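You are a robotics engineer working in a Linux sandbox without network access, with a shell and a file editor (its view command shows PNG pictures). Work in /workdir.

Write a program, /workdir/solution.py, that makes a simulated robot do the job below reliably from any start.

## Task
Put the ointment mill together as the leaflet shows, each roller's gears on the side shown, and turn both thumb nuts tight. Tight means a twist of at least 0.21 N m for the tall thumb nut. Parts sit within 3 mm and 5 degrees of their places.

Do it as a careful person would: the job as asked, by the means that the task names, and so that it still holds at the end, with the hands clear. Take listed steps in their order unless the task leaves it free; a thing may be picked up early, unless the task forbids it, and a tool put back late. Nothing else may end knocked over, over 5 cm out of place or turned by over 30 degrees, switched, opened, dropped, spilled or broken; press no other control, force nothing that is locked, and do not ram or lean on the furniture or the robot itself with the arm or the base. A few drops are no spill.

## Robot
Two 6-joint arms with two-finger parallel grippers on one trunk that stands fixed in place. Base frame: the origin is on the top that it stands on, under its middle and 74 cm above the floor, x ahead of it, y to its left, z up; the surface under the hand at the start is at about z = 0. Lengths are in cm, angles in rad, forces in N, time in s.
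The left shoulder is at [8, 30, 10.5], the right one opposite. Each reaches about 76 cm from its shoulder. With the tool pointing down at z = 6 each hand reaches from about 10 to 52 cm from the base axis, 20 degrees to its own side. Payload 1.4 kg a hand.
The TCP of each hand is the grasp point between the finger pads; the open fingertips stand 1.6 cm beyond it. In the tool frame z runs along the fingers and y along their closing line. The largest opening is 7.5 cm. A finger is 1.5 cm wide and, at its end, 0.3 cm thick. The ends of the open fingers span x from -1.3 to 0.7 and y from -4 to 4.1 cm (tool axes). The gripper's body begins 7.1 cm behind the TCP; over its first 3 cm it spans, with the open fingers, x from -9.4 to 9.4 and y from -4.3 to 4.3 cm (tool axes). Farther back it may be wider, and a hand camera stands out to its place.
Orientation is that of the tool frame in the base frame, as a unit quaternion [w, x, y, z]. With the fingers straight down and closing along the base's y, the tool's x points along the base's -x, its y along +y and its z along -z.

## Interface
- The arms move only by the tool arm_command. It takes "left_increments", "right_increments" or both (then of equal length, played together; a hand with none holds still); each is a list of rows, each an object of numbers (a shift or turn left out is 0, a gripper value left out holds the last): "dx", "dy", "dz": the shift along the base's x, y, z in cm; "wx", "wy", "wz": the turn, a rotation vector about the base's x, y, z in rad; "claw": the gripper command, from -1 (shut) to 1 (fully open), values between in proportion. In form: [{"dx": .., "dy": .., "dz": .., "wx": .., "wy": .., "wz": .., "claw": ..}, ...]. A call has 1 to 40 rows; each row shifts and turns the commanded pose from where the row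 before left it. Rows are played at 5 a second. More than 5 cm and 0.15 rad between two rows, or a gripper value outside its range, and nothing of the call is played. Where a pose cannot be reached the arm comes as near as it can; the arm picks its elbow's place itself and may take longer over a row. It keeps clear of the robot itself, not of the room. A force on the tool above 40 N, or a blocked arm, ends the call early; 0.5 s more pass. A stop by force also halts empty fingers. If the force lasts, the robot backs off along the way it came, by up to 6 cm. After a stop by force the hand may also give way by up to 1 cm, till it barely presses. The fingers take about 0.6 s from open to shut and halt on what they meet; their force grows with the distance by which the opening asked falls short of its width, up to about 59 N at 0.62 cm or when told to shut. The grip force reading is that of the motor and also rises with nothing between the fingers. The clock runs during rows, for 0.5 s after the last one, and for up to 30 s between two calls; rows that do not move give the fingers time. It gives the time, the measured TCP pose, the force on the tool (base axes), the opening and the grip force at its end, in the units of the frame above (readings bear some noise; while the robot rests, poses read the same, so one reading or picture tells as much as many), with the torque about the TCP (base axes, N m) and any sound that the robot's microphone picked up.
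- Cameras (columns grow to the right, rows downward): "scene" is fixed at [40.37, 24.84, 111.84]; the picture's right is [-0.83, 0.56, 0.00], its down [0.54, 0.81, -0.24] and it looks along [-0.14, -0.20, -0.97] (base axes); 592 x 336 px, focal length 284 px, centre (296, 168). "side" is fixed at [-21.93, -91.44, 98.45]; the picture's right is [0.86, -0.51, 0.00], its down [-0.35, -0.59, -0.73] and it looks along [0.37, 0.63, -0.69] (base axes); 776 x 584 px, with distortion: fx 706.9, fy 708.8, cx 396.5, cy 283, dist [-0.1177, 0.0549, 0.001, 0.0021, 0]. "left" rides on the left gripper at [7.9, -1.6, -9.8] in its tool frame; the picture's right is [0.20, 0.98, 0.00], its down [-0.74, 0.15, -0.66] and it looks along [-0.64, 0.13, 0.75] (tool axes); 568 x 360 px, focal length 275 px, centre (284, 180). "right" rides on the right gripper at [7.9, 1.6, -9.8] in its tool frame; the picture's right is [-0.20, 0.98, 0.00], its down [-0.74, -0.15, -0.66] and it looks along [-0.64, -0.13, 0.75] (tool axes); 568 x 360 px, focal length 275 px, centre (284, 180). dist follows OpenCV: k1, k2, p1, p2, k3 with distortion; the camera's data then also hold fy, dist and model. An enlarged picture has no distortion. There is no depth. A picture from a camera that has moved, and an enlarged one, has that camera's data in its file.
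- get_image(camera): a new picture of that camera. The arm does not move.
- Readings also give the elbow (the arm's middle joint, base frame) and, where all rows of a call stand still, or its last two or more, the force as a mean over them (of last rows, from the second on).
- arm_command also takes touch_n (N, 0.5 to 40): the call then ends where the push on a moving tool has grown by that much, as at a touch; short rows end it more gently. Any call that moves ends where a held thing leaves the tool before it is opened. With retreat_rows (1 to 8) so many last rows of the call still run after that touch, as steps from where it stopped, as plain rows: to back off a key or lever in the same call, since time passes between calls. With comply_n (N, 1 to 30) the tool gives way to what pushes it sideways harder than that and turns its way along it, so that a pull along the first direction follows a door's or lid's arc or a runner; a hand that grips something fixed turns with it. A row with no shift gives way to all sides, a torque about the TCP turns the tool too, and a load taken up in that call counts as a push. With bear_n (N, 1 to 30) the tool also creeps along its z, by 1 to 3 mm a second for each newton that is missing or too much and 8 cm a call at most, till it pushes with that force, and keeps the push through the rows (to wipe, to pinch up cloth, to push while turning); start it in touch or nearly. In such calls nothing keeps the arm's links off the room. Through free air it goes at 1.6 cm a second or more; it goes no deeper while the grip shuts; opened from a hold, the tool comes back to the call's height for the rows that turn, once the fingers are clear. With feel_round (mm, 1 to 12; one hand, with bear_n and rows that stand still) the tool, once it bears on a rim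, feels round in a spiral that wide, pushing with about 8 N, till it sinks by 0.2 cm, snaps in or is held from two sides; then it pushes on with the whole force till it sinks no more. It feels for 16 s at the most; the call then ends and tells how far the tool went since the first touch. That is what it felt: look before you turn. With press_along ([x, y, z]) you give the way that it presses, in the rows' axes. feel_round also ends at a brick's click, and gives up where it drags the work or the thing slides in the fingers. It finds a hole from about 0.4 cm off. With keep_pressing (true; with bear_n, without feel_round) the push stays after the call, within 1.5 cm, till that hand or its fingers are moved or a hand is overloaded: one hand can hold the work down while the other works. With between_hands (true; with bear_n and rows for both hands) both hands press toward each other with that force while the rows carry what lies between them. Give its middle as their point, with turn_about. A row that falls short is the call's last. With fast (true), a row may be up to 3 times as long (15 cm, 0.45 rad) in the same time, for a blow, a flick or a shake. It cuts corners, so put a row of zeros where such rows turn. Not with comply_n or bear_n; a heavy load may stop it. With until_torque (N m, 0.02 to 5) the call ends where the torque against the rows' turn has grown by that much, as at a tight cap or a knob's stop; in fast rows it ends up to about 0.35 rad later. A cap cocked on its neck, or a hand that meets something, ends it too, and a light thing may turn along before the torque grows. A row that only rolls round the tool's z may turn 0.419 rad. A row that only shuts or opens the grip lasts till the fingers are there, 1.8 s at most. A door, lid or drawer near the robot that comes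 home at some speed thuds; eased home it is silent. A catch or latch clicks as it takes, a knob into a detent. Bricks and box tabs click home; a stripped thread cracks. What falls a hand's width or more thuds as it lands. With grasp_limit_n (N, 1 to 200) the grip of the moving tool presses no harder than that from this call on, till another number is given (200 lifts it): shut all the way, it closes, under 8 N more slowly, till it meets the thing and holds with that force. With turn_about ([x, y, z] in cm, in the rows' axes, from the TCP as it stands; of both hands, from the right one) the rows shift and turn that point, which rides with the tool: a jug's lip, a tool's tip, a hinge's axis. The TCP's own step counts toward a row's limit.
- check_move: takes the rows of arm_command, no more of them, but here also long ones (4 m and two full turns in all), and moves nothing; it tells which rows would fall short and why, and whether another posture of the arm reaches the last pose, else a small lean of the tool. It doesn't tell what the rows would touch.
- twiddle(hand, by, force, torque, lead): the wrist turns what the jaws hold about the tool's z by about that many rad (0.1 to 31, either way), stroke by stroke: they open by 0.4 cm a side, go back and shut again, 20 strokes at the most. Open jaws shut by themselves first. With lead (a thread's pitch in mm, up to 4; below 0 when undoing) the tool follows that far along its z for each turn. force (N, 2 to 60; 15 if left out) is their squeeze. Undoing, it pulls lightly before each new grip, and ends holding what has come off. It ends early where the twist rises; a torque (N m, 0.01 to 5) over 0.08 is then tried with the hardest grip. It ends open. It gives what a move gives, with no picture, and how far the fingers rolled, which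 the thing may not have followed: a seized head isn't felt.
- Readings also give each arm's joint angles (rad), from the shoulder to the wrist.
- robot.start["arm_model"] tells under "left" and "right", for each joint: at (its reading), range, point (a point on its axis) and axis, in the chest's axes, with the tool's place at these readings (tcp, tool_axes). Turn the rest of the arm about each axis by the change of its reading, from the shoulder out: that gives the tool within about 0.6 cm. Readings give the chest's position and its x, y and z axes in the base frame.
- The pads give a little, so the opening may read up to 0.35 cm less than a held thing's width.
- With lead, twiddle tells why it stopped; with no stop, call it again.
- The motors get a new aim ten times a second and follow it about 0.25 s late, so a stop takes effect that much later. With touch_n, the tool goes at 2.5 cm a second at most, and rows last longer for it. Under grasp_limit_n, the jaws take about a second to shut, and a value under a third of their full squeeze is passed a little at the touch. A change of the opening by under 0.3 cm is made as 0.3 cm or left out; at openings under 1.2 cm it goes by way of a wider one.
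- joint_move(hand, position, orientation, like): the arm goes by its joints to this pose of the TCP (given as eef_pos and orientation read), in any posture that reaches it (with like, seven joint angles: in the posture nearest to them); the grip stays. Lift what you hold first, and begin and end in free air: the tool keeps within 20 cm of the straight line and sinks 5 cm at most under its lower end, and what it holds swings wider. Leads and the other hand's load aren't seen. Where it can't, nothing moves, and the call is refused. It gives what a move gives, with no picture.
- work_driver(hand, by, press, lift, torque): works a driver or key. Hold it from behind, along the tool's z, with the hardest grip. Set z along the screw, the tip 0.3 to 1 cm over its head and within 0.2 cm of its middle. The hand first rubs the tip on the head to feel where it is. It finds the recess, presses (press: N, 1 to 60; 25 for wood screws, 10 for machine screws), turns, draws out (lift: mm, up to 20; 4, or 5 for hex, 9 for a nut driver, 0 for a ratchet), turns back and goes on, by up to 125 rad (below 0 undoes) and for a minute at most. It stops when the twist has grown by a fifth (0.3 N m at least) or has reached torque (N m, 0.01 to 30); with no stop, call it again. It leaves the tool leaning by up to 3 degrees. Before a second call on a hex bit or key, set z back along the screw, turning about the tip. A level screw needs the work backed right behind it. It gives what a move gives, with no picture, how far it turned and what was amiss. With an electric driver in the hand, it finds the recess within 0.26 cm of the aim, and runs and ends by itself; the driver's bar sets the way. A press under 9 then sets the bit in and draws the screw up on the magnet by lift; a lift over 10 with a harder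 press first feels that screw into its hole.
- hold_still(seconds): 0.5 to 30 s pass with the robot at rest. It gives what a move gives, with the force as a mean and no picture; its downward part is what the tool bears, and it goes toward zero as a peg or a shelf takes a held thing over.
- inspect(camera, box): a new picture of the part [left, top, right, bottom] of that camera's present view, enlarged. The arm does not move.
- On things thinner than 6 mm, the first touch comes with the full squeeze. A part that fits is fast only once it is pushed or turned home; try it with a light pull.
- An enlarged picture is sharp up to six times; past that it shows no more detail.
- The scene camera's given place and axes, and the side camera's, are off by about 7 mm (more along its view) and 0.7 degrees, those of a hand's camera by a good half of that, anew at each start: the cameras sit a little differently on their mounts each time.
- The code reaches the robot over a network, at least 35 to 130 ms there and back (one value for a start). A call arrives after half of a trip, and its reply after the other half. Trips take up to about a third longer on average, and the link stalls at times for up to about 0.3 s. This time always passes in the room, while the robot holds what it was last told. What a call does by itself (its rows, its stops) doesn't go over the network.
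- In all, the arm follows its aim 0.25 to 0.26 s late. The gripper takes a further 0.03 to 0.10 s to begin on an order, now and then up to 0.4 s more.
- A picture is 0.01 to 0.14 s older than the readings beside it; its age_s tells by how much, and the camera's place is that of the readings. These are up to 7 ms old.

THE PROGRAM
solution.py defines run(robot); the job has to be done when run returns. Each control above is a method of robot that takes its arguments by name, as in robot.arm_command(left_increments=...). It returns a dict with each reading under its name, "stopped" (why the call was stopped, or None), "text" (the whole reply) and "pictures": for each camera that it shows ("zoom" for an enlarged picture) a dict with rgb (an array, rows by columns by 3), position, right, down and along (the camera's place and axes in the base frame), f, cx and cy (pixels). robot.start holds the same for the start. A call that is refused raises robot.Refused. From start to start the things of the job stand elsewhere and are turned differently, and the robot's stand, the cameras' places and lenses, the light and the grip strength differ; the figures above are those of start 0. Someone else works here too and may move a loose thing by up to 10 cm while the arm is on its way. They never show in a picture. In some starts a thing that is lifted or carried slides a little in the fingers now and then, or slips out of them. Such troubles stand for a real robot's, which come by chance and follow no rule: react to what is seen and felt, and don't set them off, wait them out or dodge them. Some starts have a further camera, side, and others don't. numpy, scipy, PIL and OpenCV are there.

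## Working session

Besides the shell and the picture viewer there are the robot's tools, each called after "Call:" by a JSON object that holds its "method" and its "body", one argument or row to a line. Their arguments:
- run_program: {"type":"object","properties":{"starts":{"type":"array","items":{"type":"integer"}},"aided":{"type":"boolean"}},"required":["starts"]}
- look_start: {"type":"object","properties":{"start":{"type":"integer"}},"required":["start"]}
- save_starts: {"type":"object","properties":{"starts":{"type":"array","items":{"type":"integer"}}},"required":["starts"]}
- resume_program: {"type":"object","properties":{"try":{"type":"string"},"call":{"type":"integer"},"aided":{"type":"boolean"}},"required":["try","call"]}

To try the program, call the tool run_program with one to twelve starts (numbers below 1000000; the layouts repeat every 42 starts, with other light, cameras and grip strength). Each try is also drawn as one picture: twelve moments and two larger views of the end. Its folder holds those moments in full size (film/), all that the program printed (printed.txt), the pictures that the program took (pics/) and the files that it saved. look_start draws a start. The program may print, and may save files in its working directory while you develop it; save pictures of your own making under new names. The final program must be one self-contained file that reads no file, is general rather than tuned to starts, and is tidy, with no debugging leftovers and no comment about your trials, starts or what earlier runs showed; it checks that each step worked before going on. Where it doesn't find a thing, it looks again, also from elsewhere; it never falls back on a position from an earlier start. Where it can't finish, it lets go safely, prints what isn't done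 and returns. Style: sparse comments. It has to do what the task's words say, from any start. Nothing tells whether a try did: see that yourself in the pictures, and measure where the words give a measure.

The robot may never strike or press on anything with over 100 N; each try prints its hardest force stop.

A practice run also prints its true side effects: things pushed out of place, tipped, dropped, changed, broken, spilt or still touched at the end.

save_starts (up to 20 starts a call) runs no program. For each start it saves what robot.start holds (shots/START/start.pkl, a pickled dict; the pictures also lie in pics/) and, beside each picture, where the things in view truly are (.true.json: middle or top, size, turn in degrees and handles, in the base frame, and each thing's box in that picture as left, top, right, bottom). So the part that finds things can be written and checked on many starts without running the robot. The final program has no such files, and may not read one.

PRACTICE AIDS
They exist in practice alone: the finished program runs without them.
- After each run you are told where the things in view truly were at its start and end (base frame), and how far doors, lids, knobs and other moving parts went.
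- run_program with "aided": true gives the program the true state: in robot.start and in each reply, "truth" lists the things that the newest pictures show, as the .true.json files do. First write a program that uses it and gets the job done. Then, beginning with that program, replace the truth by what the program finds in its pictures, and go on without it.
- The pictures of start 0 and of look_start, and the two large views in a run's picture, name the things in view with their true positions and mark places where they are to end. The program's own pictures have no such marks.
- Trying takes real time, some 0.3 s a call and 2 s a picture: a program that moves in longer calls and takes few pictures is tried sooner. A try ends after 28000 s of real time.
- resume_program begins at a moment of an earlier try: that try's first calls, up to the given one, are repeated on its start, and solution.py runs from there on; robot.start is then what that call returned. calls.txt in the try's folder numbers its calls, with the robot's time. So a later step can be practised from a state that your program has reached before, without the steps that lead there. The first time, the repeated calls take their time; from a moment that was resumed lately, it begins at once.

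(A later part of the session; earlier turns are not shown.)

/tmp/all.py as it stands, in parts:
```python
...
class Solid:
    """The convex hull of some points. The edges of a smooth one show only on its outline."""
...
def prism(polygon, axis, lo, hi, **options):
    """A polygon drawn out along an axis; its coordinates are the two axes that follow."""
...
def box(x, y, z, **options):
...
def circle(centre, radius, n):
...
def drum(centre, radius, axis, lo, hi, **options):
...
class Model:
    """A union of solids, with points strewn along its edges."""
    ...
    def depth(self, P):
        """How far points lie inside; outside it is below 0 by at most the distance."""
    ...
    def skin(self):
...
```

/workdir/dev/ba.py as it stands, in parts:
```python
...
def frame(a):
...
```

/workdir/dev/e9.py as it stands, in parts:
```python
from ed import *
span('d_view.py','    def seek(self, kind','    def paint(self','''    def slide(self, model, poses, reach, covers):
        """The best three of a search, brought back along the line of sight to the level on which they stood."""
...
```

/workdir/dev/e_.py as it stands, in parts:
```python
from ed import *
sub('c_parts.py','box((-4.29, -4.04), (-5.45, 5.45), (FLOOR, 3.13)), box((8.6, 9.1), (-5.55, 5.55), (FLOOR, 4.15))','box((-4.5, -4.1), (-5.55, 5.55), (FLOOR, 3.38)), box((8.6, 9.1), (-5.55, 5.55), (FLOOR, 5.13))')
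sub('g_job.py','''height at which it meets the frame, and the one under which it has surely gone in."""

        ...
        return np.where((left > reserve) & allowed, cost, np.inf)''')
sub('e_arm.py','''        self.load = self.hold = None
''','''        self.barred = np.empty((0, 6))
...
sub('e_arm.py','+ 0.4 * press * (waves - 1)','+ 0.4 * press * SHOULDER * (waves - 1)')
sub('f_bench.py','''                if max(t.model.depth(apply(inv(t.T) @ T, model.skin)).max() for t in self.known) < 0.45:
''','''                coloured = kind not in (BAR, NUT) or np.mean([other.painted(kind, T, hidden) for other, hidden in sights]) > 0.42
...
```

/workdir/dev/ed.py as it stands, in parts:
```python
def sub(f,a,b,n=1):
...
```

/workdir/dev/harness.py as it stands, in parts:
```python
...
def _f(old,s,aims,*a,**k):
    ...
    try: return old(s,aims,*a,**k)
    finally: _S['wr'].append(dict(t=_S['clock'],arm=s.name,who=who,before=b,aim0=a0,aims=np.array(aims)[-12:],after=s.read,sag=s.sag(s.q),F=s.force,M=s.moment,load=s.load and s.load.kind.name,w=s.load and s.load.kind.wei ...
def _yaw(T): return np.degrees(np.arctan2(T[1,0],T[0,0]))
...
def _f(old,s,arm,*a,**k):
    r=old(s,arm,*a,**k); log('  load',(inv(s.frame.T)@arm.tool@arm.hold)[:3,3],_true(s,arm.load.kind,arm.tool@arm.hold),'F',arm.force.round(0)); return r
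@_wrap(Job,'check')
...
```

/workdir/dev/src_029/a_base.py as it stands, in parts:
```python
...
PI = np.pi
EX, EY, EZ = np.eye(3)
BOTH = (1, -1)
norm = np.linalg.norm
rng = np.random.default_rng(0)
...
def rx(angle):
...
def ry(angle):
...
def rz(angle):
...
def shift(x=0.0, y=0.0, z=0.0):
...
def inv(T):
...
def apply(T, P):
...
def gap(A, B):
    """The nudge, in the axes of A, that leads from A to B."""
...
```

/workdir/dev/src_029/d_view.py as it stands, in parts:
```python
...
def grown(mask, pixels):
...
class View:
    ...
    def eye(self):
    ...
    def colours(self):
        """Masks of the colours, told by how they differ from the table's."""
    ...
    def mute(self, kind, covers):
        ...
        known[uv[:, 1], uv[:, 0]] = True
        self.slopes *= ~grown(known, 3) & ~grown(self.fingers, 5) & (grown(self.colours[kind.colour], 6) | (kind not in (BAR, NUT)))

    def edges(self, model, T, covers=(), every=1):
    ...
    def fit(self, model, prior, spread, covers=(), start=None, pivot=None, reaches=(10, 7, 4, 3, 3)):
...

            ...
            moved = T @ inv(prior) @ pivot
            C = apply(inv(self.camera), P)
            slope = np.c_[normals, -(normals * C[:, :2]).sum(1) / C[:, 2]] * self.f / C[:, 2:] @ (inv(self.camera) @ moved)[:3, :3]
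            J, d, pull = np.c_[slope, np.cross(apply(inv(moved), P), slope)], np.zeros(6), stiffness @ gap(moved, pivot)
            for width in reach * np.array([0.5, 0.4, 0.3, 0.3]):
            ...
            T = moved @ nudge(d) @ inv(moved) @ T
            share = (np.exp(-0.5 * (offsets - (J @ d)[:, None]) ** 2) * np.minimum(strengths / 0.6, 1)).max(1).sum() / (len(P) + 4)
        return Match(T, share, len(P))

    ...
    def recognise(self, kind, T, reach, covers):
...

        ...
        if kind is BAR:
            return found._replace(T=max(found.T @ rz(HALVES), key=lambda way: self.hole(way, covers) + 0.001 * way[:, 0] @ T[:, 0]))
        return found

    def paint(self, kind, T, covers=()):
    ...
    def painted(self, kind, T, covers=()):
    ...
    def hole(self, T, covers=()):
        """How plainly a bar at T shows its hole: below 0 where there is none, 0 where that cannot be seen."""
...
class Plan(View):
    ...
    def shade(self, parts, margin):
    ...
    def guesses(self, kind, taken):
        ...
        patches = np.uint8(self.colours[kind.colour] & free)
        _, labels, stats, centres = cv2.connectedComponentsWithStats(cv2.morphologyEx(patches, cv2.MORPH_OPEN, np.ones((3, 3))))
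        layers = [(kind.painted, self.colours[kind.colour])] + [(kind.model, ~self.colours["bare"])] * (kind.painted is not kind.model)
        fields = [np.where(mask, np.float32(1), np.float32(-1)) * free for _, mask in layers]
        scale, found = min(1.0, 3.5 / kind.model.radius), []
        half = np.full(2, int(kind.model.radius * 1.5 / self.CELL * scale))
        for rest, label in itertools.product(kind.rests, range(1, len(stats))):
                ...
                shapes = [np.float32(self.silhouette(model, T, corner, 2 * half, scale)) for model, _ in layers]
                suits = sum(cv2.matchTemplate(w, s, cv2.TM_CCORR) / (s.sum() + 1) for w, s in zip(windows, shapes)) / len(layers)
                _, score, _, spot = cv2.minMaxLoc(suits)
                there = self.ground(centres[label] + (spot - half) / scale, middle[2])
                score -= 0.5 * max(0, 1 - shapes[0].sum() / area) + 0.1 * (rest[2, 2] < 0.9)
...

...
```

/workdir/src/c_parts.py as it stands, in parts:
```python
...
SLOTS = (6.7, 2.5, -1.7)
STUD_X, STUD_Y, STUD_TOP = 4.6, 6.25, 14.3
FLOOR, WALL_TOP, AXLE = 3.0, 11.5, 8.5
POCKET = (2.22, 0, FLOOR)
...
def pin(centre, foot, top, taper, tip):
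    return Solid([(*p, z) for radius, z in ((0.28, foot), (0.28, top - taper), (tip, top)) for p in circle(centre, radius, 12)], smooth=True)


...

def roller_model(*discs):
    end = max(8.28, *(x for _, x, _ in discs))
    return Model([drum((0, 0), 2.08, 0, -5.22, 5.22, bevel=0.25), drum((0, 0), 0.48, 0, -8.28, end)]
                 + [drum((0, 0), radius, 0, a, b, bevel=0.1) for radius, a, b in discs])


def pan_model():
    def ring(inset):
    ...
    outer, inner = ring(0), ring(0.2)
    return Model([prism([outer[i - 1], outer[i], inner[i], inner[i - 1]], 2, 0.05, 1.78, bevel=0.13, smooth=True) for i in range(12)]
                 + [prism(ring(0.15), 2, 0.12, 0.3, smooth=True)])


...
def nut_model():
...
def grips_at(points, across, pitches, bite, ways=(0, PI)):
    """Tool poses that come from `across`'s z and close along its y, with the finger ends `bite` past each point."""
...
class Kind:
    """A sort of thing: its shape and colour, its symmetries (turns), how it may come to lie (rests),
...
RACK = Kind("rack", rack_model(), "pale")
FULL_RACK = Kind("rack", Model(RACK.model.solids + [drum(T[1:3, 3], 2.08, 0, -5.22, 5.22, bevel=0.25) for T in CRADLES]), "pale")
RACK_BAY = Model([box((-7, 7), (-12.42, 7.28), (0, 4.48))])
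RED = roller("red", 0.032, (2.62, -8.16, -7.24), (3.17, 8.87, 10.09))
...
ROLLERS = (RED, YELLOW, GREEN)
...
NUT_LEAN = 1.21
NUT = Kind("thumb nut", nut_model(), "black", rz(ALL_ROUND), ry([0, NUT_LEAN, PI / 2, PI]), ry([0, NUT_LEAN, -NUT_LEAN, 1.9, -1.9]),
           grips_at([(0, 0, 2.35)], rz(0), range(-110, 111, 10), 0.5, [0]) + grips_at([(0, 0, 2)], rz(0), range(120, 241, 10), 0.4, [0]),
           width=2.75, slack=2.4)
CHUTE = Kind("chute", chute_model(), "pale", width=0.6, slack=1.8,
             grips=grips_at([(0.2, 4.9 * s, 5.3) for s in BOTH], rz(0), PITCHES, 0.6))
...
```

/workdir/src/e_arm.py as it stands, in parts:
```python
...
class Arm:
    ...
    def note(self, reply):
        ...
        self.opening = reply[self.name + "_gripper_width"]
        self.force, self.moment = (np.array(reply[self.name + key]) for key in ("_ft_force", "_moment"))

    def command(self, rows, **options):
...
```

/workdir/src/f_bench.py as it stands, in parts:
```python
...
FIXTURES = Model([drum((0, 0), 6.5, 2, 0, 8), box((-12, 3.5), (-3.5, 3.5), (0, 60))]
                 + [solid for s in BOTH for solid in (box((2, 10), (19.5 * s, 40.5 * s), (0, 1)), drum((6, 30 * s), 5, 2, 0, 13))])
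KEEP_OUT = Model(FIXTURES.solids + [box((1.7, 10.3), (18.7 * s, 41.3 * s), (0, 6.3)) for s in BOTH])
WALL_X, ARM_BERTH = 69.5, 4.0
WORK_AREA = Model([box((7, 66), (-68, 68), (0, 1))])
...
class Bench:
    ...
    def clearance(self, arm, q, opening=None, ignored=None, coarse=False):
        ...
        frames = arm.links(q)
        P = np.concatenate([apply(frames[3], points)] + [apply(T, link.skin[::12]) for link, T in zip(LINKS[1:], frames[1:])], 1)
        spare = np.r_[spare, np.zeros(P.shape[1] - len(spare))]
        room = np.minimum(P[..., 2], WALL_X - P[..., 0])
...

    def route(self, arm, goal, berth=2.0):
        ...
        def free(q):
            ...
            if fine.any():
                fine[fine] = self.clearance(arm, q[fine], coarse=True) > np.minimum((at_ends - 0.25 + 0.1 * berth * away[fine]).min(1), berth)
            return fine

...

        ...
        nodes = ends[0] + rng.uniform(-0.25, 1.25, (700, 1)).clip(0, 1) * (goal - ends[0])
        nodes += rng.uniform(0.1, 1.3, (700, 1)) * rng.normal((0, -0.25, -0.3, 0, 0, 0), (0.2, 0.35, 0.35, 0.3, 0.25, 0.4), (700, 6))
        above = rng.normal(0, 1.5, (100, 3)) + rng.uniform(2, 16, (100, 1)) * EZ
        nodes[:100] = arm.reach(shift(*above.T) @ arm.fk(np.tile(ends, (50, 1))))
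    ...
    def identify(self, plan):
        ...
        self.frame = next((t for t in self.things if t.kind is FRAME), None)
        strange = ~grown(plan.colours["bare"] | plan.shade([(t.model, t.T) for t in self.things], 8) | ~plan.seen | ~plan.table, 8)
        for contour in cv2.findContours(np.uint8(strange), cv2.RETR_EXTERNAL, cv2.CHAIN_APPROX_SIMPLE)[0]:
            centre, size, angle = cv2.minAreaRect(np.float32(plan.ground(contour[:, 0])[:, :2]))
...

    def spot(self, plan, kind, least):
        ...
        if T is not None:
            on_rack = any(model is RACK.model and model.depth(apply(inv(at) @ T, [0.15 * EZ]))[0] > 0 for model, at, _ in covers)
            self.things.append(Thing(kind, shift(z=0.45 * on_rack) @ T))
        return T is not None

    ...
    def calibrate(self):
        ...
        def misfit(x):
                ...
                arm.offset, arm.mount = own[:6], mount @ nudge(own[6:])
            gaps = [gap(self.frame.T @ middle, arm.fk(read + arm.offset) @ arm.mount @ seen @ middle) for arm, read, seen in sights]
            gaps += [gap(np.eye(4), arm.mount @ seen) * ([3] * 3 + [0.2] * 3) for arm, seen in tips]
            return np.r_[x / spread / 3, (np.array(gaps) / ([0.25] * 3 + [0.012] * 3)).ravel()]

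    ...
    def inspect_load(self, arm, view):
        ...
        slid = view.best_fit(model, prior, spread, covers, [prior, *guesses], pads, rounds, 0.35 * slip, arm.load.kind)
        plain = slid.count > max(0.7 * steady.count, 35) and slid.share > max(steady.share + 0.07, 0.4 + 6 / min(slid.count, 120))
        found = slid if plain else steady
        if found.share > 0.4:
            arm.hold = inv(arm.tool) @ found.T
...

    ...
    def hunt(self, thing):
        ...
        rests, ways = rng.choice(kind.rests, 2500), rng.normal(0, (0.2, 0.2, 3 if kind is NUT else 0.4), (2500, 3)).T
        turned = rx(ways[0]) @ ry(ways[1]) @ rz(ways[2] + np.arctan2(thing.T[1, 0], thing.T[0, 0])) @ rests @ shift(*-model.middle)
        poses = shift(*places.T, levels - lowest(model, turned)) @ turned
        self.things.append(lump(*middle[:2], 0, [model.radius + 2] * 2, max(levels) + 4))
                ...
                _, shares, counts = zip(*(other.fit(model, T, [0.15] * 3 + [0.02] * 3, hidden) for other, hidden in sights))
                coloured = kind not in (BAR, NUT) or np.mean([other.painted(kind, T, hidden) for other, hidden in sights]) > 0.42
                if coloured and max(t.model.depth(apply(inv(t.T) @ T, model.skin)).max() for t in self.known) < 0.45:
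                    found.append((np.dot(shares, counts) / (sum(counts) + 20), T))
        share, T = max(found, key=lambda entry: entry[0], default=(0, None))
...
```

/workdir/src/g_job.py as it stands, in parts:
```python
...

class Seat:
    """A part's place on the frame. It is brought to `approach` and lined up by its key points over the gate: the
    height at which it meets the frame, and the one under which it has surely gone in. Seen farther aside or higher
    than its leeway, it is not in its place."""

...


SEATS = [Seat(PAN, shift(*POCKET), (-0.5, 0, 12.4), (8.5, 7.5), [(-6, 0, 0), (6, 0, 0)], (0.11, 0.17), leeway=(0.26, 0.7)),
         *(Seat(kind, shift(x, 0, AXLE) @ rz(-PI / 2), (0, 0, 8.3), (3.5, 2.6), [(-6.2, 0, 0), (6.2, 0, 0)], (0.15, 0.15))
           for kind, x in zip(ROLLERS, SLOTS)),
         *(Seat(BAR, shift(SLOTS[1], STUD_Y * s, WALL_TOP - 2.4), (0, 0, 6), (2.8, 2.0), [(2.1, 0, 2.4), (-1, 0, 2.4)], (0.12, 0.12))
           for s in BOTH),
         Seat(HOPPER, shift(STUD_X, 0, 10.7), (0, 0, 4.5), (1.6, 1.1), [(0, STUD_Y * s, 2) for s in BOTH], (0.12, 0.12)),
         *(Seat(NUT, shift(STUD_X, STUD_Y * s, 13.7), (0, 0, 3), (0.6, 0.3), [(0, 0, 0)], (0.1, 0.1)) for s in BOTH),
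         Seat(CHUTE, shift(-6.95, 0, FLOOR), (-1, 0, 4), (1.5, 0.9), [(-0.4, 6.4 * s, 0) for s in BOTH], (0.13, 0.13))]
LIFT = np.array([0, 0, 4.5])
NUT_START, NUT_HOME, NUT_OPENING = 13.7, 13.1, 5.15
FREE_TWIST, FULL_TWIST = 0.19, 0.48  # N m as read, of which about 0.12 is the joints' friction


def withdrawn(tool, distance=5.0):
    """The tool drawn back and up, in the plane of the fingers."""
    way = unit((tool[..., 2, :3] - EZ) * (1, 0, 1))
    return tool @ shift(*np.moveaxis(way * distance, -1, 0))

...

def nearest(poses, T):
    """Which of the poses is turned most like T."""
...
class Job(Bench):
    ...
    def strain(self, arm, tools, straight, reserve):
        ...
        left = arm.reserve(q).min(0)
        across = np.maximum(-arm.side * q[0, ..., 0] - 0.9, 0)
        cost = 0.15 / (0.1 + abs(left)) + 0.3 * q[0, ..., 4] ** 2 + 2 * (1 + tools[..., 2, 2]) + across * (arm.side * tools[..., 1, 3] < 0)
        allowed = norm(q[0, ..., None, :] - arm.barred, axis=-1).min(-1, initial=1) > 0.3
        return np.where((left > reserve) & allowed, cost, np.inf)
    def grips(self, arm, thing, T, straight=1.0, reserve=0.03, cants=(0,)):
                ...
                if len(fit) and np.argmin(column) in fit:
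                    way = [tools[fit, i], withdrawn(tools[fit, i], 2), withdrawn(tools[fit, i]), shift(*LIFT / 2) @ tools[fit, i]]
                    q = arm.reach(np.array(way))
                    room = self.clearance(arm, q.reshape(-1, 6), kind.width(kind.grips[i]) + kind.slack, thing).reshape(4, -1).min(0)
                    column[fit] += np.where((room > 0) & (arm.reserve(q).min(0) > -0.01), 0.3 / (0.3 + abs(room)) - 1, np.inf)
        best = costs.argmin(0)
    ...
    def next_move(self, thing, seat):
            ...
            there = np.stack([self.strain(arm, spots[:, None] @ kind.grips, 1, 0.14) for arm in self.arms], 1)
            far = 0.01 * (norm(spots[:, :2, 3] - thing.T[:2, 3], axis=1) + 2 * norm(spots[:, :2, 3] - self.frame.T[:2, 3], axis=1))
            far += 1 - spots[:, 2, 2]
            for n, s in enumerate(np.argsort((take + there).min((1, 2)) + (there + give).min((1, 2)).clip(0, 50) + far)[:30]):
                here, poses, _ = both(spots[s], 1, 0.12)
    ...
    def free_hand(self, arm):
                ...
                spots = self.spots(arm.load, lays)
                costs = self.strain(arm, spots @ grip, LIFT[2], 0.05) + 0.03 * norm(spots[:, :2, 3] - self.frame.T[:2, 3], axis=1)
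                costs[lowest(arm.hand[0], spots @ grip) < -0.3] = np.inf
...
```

```bash
cd /workdir/dev; cat > e1.py <<'E'
from ed import *
sub('a_base.py','EX, EY, EZ = np.eye(3)','EZ = np.array([0.0, 0.0, 1.0])')
sub('e_arm.py','''        self.force, self.moment = (np.array(reply[self.name + key]) for key in ("_ft_force", "_moment"))
''','''        self.moment = reply[self.name + "_moment"]
''')
sub('d_view.py','_, labels, stats, centres = cv2.connectedComponentsWithStats(cv2.morph','_, _, stats, centres = cv2.connectedComponentsWithStats(cv2.morph')
sub('c_parts.py','''    return Solid([(*p, z) for radius, z in ((0.28, foot), (0.28, top - taper), (tip, top)) for p in circle(centre, radius, 12)], smooth=True)
''','''    rings = ((0.28, foot), (0.28, top - taper), (tip, top))
    return Solid([(*p, z) for radius, z in rings for p in circle(centre, radius, 12)], smooth=True)
''')
sub('c_parts.py','''    return Model([prism([outer[i - 1], outer[i], inner[i], inner[i - 1]], 2, 0.05, 1.78, bevel=0.13, smooth=True) for i in range(12)]
                 + [prism(ring(0.15), 2, 0.12, 0.3, smooth=True)])
''','''    walls = [prism([outer[i - 1], outer[i], inner[i], inner[i - 1]], 2, 0.05, 1.78, bevel=0.13, smooth=True) for i in range(12)]
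    return Model(walls + [prism(ring(0.15), 2, 0.12, 0.3, smooth=True)])
''')
sub('c_parts.py','''FULL_RACK = Kind("rack", Model(RACK.model.solids + [drum(T[1:3, 3], 2.08, 0, -5.22, 5.22, bevel=0.25) for T in CRADLES]), "pale")
''','''FULL_RACK = Kind("rack", Model(RACK.model.solids + [barrel(T[1:3, 3]) for T in CRADLES]), "pale")
''')
sub('c_parts.py','''def roller_model(*discs):
    end = max(8.28, *(x for _, x, _ in discs))
    return Model([drum((0, 0), 2.08, 0, -5.22, 5.22, bevel=0.25), drum''','''def barrel(centre):
    return drum(centre, 2.08, 0, -5.22, 5.22, bevel=0.25)


def roller_model(*discs):
    end = max(8.28, *(x for _, x, _ in discs))
    return Model([barrel((0, 0)), drum''')
sub('c_parts.py','''NUT = Kind("thumb nut", nut_model(), "black", rz(ALL_ROUND), ry([0, NUT_LEAN, PI / 2, PI]), ry([0, NUT_LEAN, -NUT_LEAN, 1.9, -1.9]),
           grips_at([(0, 0, 2.35)], rz(0), range(-110, 111, 10), 0.5, [0]) + grips_at([(0, 0, 2)], rz(0), range(120, 241, 10), 0.4, [0]),
           width=2.75, slack=2.4)
''','''NUT = Kind("thumb nut", nut_model(), "black", rz(ALL_ROUND), width=2.75, slack=2.4,
           rests=ry([0, NUT_LEAN, PI / 2, PI]), lays=ry([0, NUT_LEAN, -NUT_LEAN, 1.9, -1.9]),
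           grips=grips_at([(0, 0, 2.35)], rz(0), range(-110, 111, 10), 0.5, [0])
           + grips_at([(0, 0, 2)], rz(0), range(120, 241, 10), 0.4, [0]))
''')
sub('d_view.py','''        self.slopes *= ~grown(known, 3) & ~grown(self.fingers, 5) & (grown(self.colours[kind.colour], 6) | (kind not in (BAR, NUT)))
''','''        coloured = grown(self.colours[kind.colour], 6) | (kind not in (BAR, NUT))
        self.slopes *= ~grown(known, 3) & ~grown(self.fingers, 5) & coloured
''')
sub('d_view.py','''            C = apply(inv(self.camera), P)
            slope = np.c_[normals, -(normals * C[:, :2]).sum(1) / C[:, 2]] * self.f / C[:, 2:] @ (inv(self.camera) @ moved)[:3, :3]
''','''            C, axes = apply(inv(self.camera), P), (inv(self.camera) @ moved)[:3, :3]
            slope = np.c_[normals, -(normals * C[:, :2]).sum(1) / C[:, 2]] * self.f / C[:, 2:] @ axes
''')
sub('d_view.py','''            share = (np.exp(-0.5 * (offsets - (J @ d)[:, None]) ** 2) * np.minimum(strengths / 0.6, 1)).max(1).sum() / (len(P) + 4)
''','''            hits = np.exp(-0.5 * (offsets - (J @ d)[:, None]) ** 2) * np.minimum(strengths / 0.6, 1)
            share = hits.max(1).sum() / (len(P) + 4)
''')
sub('d_view.py','''            return found._replace(T=max(found.T @ rz(HALVES), key=lambda way: self.hole(way, covers) + 0.001 * way[:, 0] @ T[:, 0]))
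        return found
''','''            ways = found.T @ rz(HALVES)
            found = found._replace(T=max(ways, key=lambda way: self.hole(way, covers) + 0.001 * way[:, 0] @ T[:, 0]))
        return found
''')
sub('d_view.py','''        layers = [(kind.painted, self.colours[kind.colour])] + [(kind.model, ~self.colours["bare"])] * (kind.painted is not kind.model)
''','''        layers = [(kind.painted, self.colours[kind.colour])]
        if kind.painted is not kind.model:
            layers.append((kind.model, ~self.colours["bare"]))
''')
sub('d_view.py','''                suits = sum(cv2.matchTemplate(w, s, cv2.TM_CCORR) / (s.sum() + 1) for w, s in zip(windows, shapes)) / len(layers)
                _, score, _, spot = cv2.minMaxLoc(suits)
''','''                suits = sum(cv2.matchTemplate(w, s, cv2.TM_CCORR) / (s.sum() + 1) for w, s in zip(windows, shapes))
                _, score, _, spot = cv2.minMaxLoc(suits / len(layers))
''')
sub('f_bench.py','''
                 + [solid for s in BOTH for solid in (box((2, 10), (19.5 * s, 40.5 * s), (0, 1)), drum((6, 30 * s), 5, 2, 0, 13))])
''','''
                 + [box((2, 10), (19.5 * s, 40.5 * s), (0, 1)) for s in BOTH] + [drum((6, 30 * s), 5, 2, 0, 13) for s in BOTH])
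''')
sub('f_bench.py','''        P = np.concatenate([apply(frames[3], points)] + [apply(T, link.skin[::12]) for link, T in zip(LINKS[1:], frames[1:])], 1)
''','''        P = np.hstack([apply(frames[3], points)] + [apply(T, link.skin[::12]) for link, T in zip(LINKS[1:], frames[1:])])
''')
sub('f_bench.py','''                fine[fine] = self.clearance(arm, q[fine], coarse=True) > np.minimum((at_ends - 0.25 + 0.1 * berth * away[fine]).min(1), berth)
''','''                needed = np.minimum((at_ends - 0.25 + 0.1 * berth * away[fine]).min(1), berth)
                fine[fine] = self.clearance(arm, q[fine], coarse=True) > needed
''')
sub('f_bench.py','''        nodes += rng.uniform(0.1, 1.3, (700, 1)) * rng.normal((0, -0.25, -0.3, 0, 0, 0), (0.2, 0.35, 0.35, 0.3, 0.25, 0.4), (700, 6))
''','''        sizes = rng.uniform(0.1, 1.3, (700, 1))
        nodes += sizes * rng.normal((0, -0.25, -0.3, 0, 0, 0), (0.2, 0.35, 0.35, 0.3, 0.25, 0.4), (700, 6))
''')
sub('f_bench.py','''        strange = ~grown(plan.colours["bare"] | plan.shade([(t.model, t.T) for t in self.things], 8) | ~plan.seen | ~plan.table, 8)
''','''        explained = plan.colours["bare"] | plan.shade([(t.model, t.T) for t in self.things], 8)
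        strange = ~grown(explained | ~plan.seen | ~plan.table, 8)
''')
sub('f_bench.py','''            on_rack = any(model is RACK.model and model.depth(apply(inv(at) @ T, [0.15 * EZ]))[0] > 0 for model, at, _ in covers)
''','''            on_rack = any(t.kind is RACK and t.model.depth(apply(inv(t.T) @ T, [0.15 * EZ]))[0] > 0 for t in self.things)
''')
sub('f_bench.py','''            gaps = [gap(self.frame.T @ middle, arm.fk(read + arm.offset) @ arm.mount @ seen @ middle) for arm, read, seen in sights]
''','''            gaps = [gap(self.frame.T @ middle, arm.fk(read + arm.offset) @ arm.mount @ seen @ middle)
                    for arm, read, seen in sights]
''')
sub('f_bench.py','''        plain = slid.count > max(0.7 * steady.count, 35) and slid.share > max(steady.share + 0.07, 0.4 + 6 / min(slid.count, 120))
        found = slid if plain else steady
''','''        needed = max(steady.share + 0.07, 0.4 + 6 / np.clip(slid.count, 1, 120))
        found = slid if slid.share > needed and slid.count > max(0.7 * steady.count, 35) else steady
''')
sub('f_bench.py','''        turned = rx(ways[0]) @ ry(ways[1]) @ rz(ways[2] + np.arctan2(thing.T[1, 0], thing.T[0, 0])) @ rests @ shift(*-model.middle)
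''','''        heading = np.arctan2(thing.T[1, 0], thing.T[0, 0])
        turned = rx(ways[0]) @ ry(ways[1]) @ rz(ways[2] + heading) @ rests @ shift(*-model.middle)
''')
sub('f_bench.py','''                coloured = kind not in (BAR, NUT) or np.mean([other.painted(kind, T, hidden) for other, hidden in sights]) > 0.42
                if coloured and max(t.model.depth(apply(inv(t.T) @ T, model.skin)).max() for t in self.known) < 0.45:
''','''                paint = np.mean([other.painted(kind, T, hidden) for other, hidden in sights]) if kind in (BAR, NUT) else 1
                if paint > 0.42 and max(t.model.depth(apply(inv(t.T) @ T, model.skin)).max() for t in self.known) < 0.45:
''')
sub('g_job.py','''        cost = 0.15 / (0.1 + abs(left)) + 0.3 * q[0, ..., 4] ** 2 + 2 * (1 + tools[..., 2, 2]) + across * (arm.side * tools[..., 1, 3] < 0)
''','''        cost = 0.15 / (0.1 + abs(left)) + 0.3 * q[0, ..., 4] ** 2 + 2 * (1 + tools[..., 2, 2]) + across
''')
sub('g_job.py','''        across = np.maximum(-arm.side * q[0, ..., 0] - 0.9, 0)
''','''        across = np.maximum(-arm.side * q[0, ..., 0] - 0.9, 0) * (arm.side * tools[..., 1, 3] < 0)
''')
sub('g_job.py','''                    way = [tools[fit, i], withdrawn(tools[fit, i], 2), withdrawn(tools[fit, i]), shift(*LIFT / 2) @ tools[fit, i]]
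                    q = arm.reach(np.array(way))
                    room = self.clearance(arm, q.reshape(-1, 6), kind.width(kind.grips[i]) + kind.slack, thing).reshape(4, -1).min(0)
''','''                    there, opening = tools[fit, i], kind.width(kind.grips[i]) + kind.slack
                    q = arm.reach(np.array([there, withdrawn(there, 2), withdrawn(there), shift(*LIFT / 2) @ there]))
                    room = self.clearance(arm, q.reshape(-1, 6), opening, thing).reshape(4, -1).min(0)
''')
sub('g_job.py','''            far = 0.01 * (norm(spots[:, :2, 3] - thing.T[:2, 3], axis=1) + 2 * norm(spots[:, :2, 3] - self.frame.T[:2, 3], axis=1))
            far += 1 - spots[:, 2, 2]
''','''            far = 0.01 * apart(spots, thing.T) + 0.02 * apart(spots, self.frame.T) + 1 - spots[:, 2, 2]
''')
sub('g_job.py','''0.03 * norm(spots[:, :2, 3] - self.frame.T[:2, 3], axis=1)''','''0.03 * apart(spots, self.frame.T)''')
sub('g_job.py','''def nearest(poses, T):''','''def apart(poses, T):
    return norm((poses - T)[..., :2, 3], axis=-1)


def nearest(poses, T):''')
s=open('../src/g_job.py').read()
a=s.index('SEATS = ['); b=s.index('LIFT = ')
s=s[:a]+'''SEATS = [
    Seat(PAN, shift(*POCKET), (-0.5, 0, 12.4), (8.5, 7.5), [(-6, 0, 0), (6, 0, 0)], (0.11, 0.17), leeway=(0.26, 0.7)),
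    *(Seat(kind, shift(x, 0, AXLE) @ rz(-PI / 2), (0, 0, 8.3), (3.5, 2.6), [(-6.2, 0, 0), (6.2, 0, 0)], (0.15, 0.15))
      for kind, x in zip(ROLLERS, SLOTS)),
    *(Seat(BAR, shift(SLOTS[1], STUD_Y * s, WALL_TOP - 2.4), (0, 0, 6), (2.8, 2.0), [(2.1, 0, 2.4), (-1, 0, 2.4)], (0.12, 0.12))
      for s in BOTH),
    Seat(HOPPER, shift(STUD_X, 0, 10.7), (0, 0, 4.5), (1.6, 1.1), [(0, STUD_Y * s, 2) for s in BOTH], (0.12, 0.12)),
    *(Seat(NUT, shift(STUD_X, STUD_Y * s, NUT_START), (0, 0, 3), (0.6, 0.3), [(0, 0, 0)], (0.1, 0.1)) for s in BOTH),
    Seat(CHUTE, shift(-6.95, 0, FLOOR), (-1, 0, 4), (1.5, 0.9), [(-0.4, 6.4 * s, 0) for s in BOTH], (0.13, 0.13)),
]
'''+s[s.index('\n\ndef withdrawn'):]
s=s.replace('''the job

class Seat:''','''the job

LIFT = np.array([0, 0, 4.5])
NUT_START, NUT_HOME, NUT_OPENING = 13.7, 13.1, 5.15
FREE_TWIST, FULL_TWIST = 0.19, 0.48  # N m as read, of which about 0.12 is the joints' friction


class Seat:''')
open('../src/g_job.py','w').write(s)
E
python3 e1.py; sed -i "s/F=s.force,//; s/,'F',arm.force.round(0))/,'F',np.round(_S['reply'].get(arm.name+'_ft_force',0)))/" harness.py; cd ..; head -42 src/g_job.py; ./mk.sh x2; cat dev/t5.py | head -40
```

```text
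# ---------------------------------------------------------------- the job

LIFT = np.array([0, 0, 4.5])
NUT_START, NUT_HOME, NUT_OPENING = 13.7, 13.1, 5.15
FREE_TWIST, FULL_TWIST = 0.19, 0.48  # N m as read, of which about 0.12 is the joints' friction


class Seat:
    """A part's place on the frame. It is brought to `approach` and lined up by its key points over the gate: the
    height at which it meets the frame, and the one under which it has surely gone in. Seen farther aside or higher
    than its leeway, it is not in its place."""

    def __init__(self, kind, T, approach, gate, keys, tolerance, leeway=(0.5, 0.38)):
        self.kind, self.T, self.approach, self.gate = kind, T, np.array(approach), gate
        self.keys, self.tolerance, self.leeway = np.array(keys), np.array(tolerance), leeway


SEATS = [
    Seat(PAN, shift(*POCKET), (-0.5, 0, 12.4), (8.5, 7.5), [(-6, 0, 0), (6, 0, 0)], (0.11, 0.17), leeway=(0.26, 0.7)),
    *(Seat(kind, shift(x, 0, AXLE) @ rz(-PI / 2), (0, 0, 8.3), (3.5, 2.6), [(-6.2, 0, 0), (6.2, 0, 0)], (0.15, 0.15))
      for kind, x in zip(ROLLERS, SLOTS)),
    *(Seat(BAR, shift(SLOTS[1], STUD_Y * s, WALL_TOP - 2.4), (0, 0, 6), (2.8, 2.0), [(2.1, 0, 2.4), (-1, 0, 2.4)], (0.12, 0.12))
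      for s in BOTH),
    Seat(HOPPER, shift(STUD_X, 0, 10.7), (0, 0, 4.5), (1.6, 1.1), [(0, STUD_Y * s, 2) for s in BOTH], (0.12, 0.12)),
    *(Seat(NUT, shift(STUD_X, STUD_Y * s, NUT_START), (0, 0, 3), (0.6, 0.3), [(0, 0, 0)], (0.1, 0.1)) for s in BOTH),
    Seat(CHUTE, shift(-6.95, 0, FLOOR), (-1, 0, 4), (1.5, 0.9), [(-0.4, 6.4 * s, 0) for s in BOTH], (0.13, 0.13)),
]


def withdrawn(tool, distance=5.0):
    """The tool drawn back and up, in the plane of the fingers."""
    way = unit((tool[..., 2, :3] - EZ) * (1, 0, 1))
    return tool @ shift(*np.moveaxis(way * distance, -1, 0))


def from_above(tools):
    return tools[..., 2, 2] < -0.6


def crowding(giver):
    """For each grip of the giver's load: how near it would bring the two hands."""
    P = apply(giver.hold @ giver.load.kind.grips, hand_model(-giver.side, 5.0)[0].skin)
exec(open('/workdir/dev/lib.py').read())
from types import SimpleNamespace as NS
KEY={'frame':FRAME,'leaflet':LEAFLET,'rack':RACK,'red':RED,'yellow':YELLOW,'green':GREEN,'pan':PAN,'chute':CHUTE,'hopper':HOPPER,'bar':BAR,'nut':NUT}
def bench(s):
    j=Job(NS(start=pickle.load(open(f'/workdir/shots/{s}/start.pkl','rb'))))
    for t in truth(s):
        w=t['name'].split(); k=KEY.get(w[0] if w[-1]=='roller' else w[-1])
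        if k: j.things.append(Thing(k,shift(*t['centre'][:2],3.9 if k in ROLLERS else 0)@rz(np.radians(t['yaw']+(0 if k in(RACK,*ROLLERS) else 90)))@shift(-k.model.middle[0])))
    j.frame=next(t for t in j.things if t.kind is FRAME); j.plan=Plan(np.array([30,0,120.])); j.plan.seen[:]=True; j.plan.table=j.plan.seen.copy(); j.plan.table[0]=False
    for a in j.arms: a.read=STANCES[0]*(a.side,1,1,1,1,1)
    return j
def fake(j):
    """plays the plan without a robot"""
    j.trace=''
    def go(a,q):
        o=j.other(a)
        if not o.load and abs(o.q-o.stance()).max()>.1:
            try: j.route(o,o.stance())
            except Trouble: j.trace+='Y'
            o.read=o.stance()
        try: j.route(a,q)
        except Trouble: j.trace+='X'
        a.read=q
    def pick(a,th,g,reach):
        go(a,a.reach(withdrawn(th.T@g))); a.opening=th.kind.width(g); o=j.other(a); g0=g; g=min(th.kind.grips,key=lambda x:norm(x-g))
        a.read=a.reach(shift(*LIFT*(not o.load))@th.T@g0); a.load,a.hold=th,inv(g)
        if o.load: o.load=None; o.opening+=2; o.read=o.reach(withdrawn(o.tool))
        j.trace+='/'*round(norm(gap(g,g0)[3:])/.2)+a.name[0]; return True
    def down(a,T,up=LIFT):
        th,g=a.load,inv(a.hold); go(a,a.reach(shift(*up)@T@g)); a.load=None; th.T=T; a.opening+=th.kind.slack; a.read=a.reach(withdrawn(T@g))
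        j.trace+=f"{np.degrees(np.arccos(-(T@g)[2,2])):.0f}"+'_'*int(T[2,2]<.9 and th.kind not in ROLLERS); return th
    def fit(seat,a,T): down(a,T,seat.approach).fitted=True
    def look(a): j.trace+='H'
    j.travel,j.pick,j.put_down,j.fit_in,j.look,j.inspect_load=go,pick,down,fit,look,lambda *a:1
    return j
def attempt(j,seat):
    j.trace=''
    try: j.bring(seat)
    except Trouble as e:
        j.trace+='FAIL'; th=next(t for t in j.things if t.kind is seat.kind and not t.fitted); th.T=j.frame.T@seat.T; th.fitted=True
```

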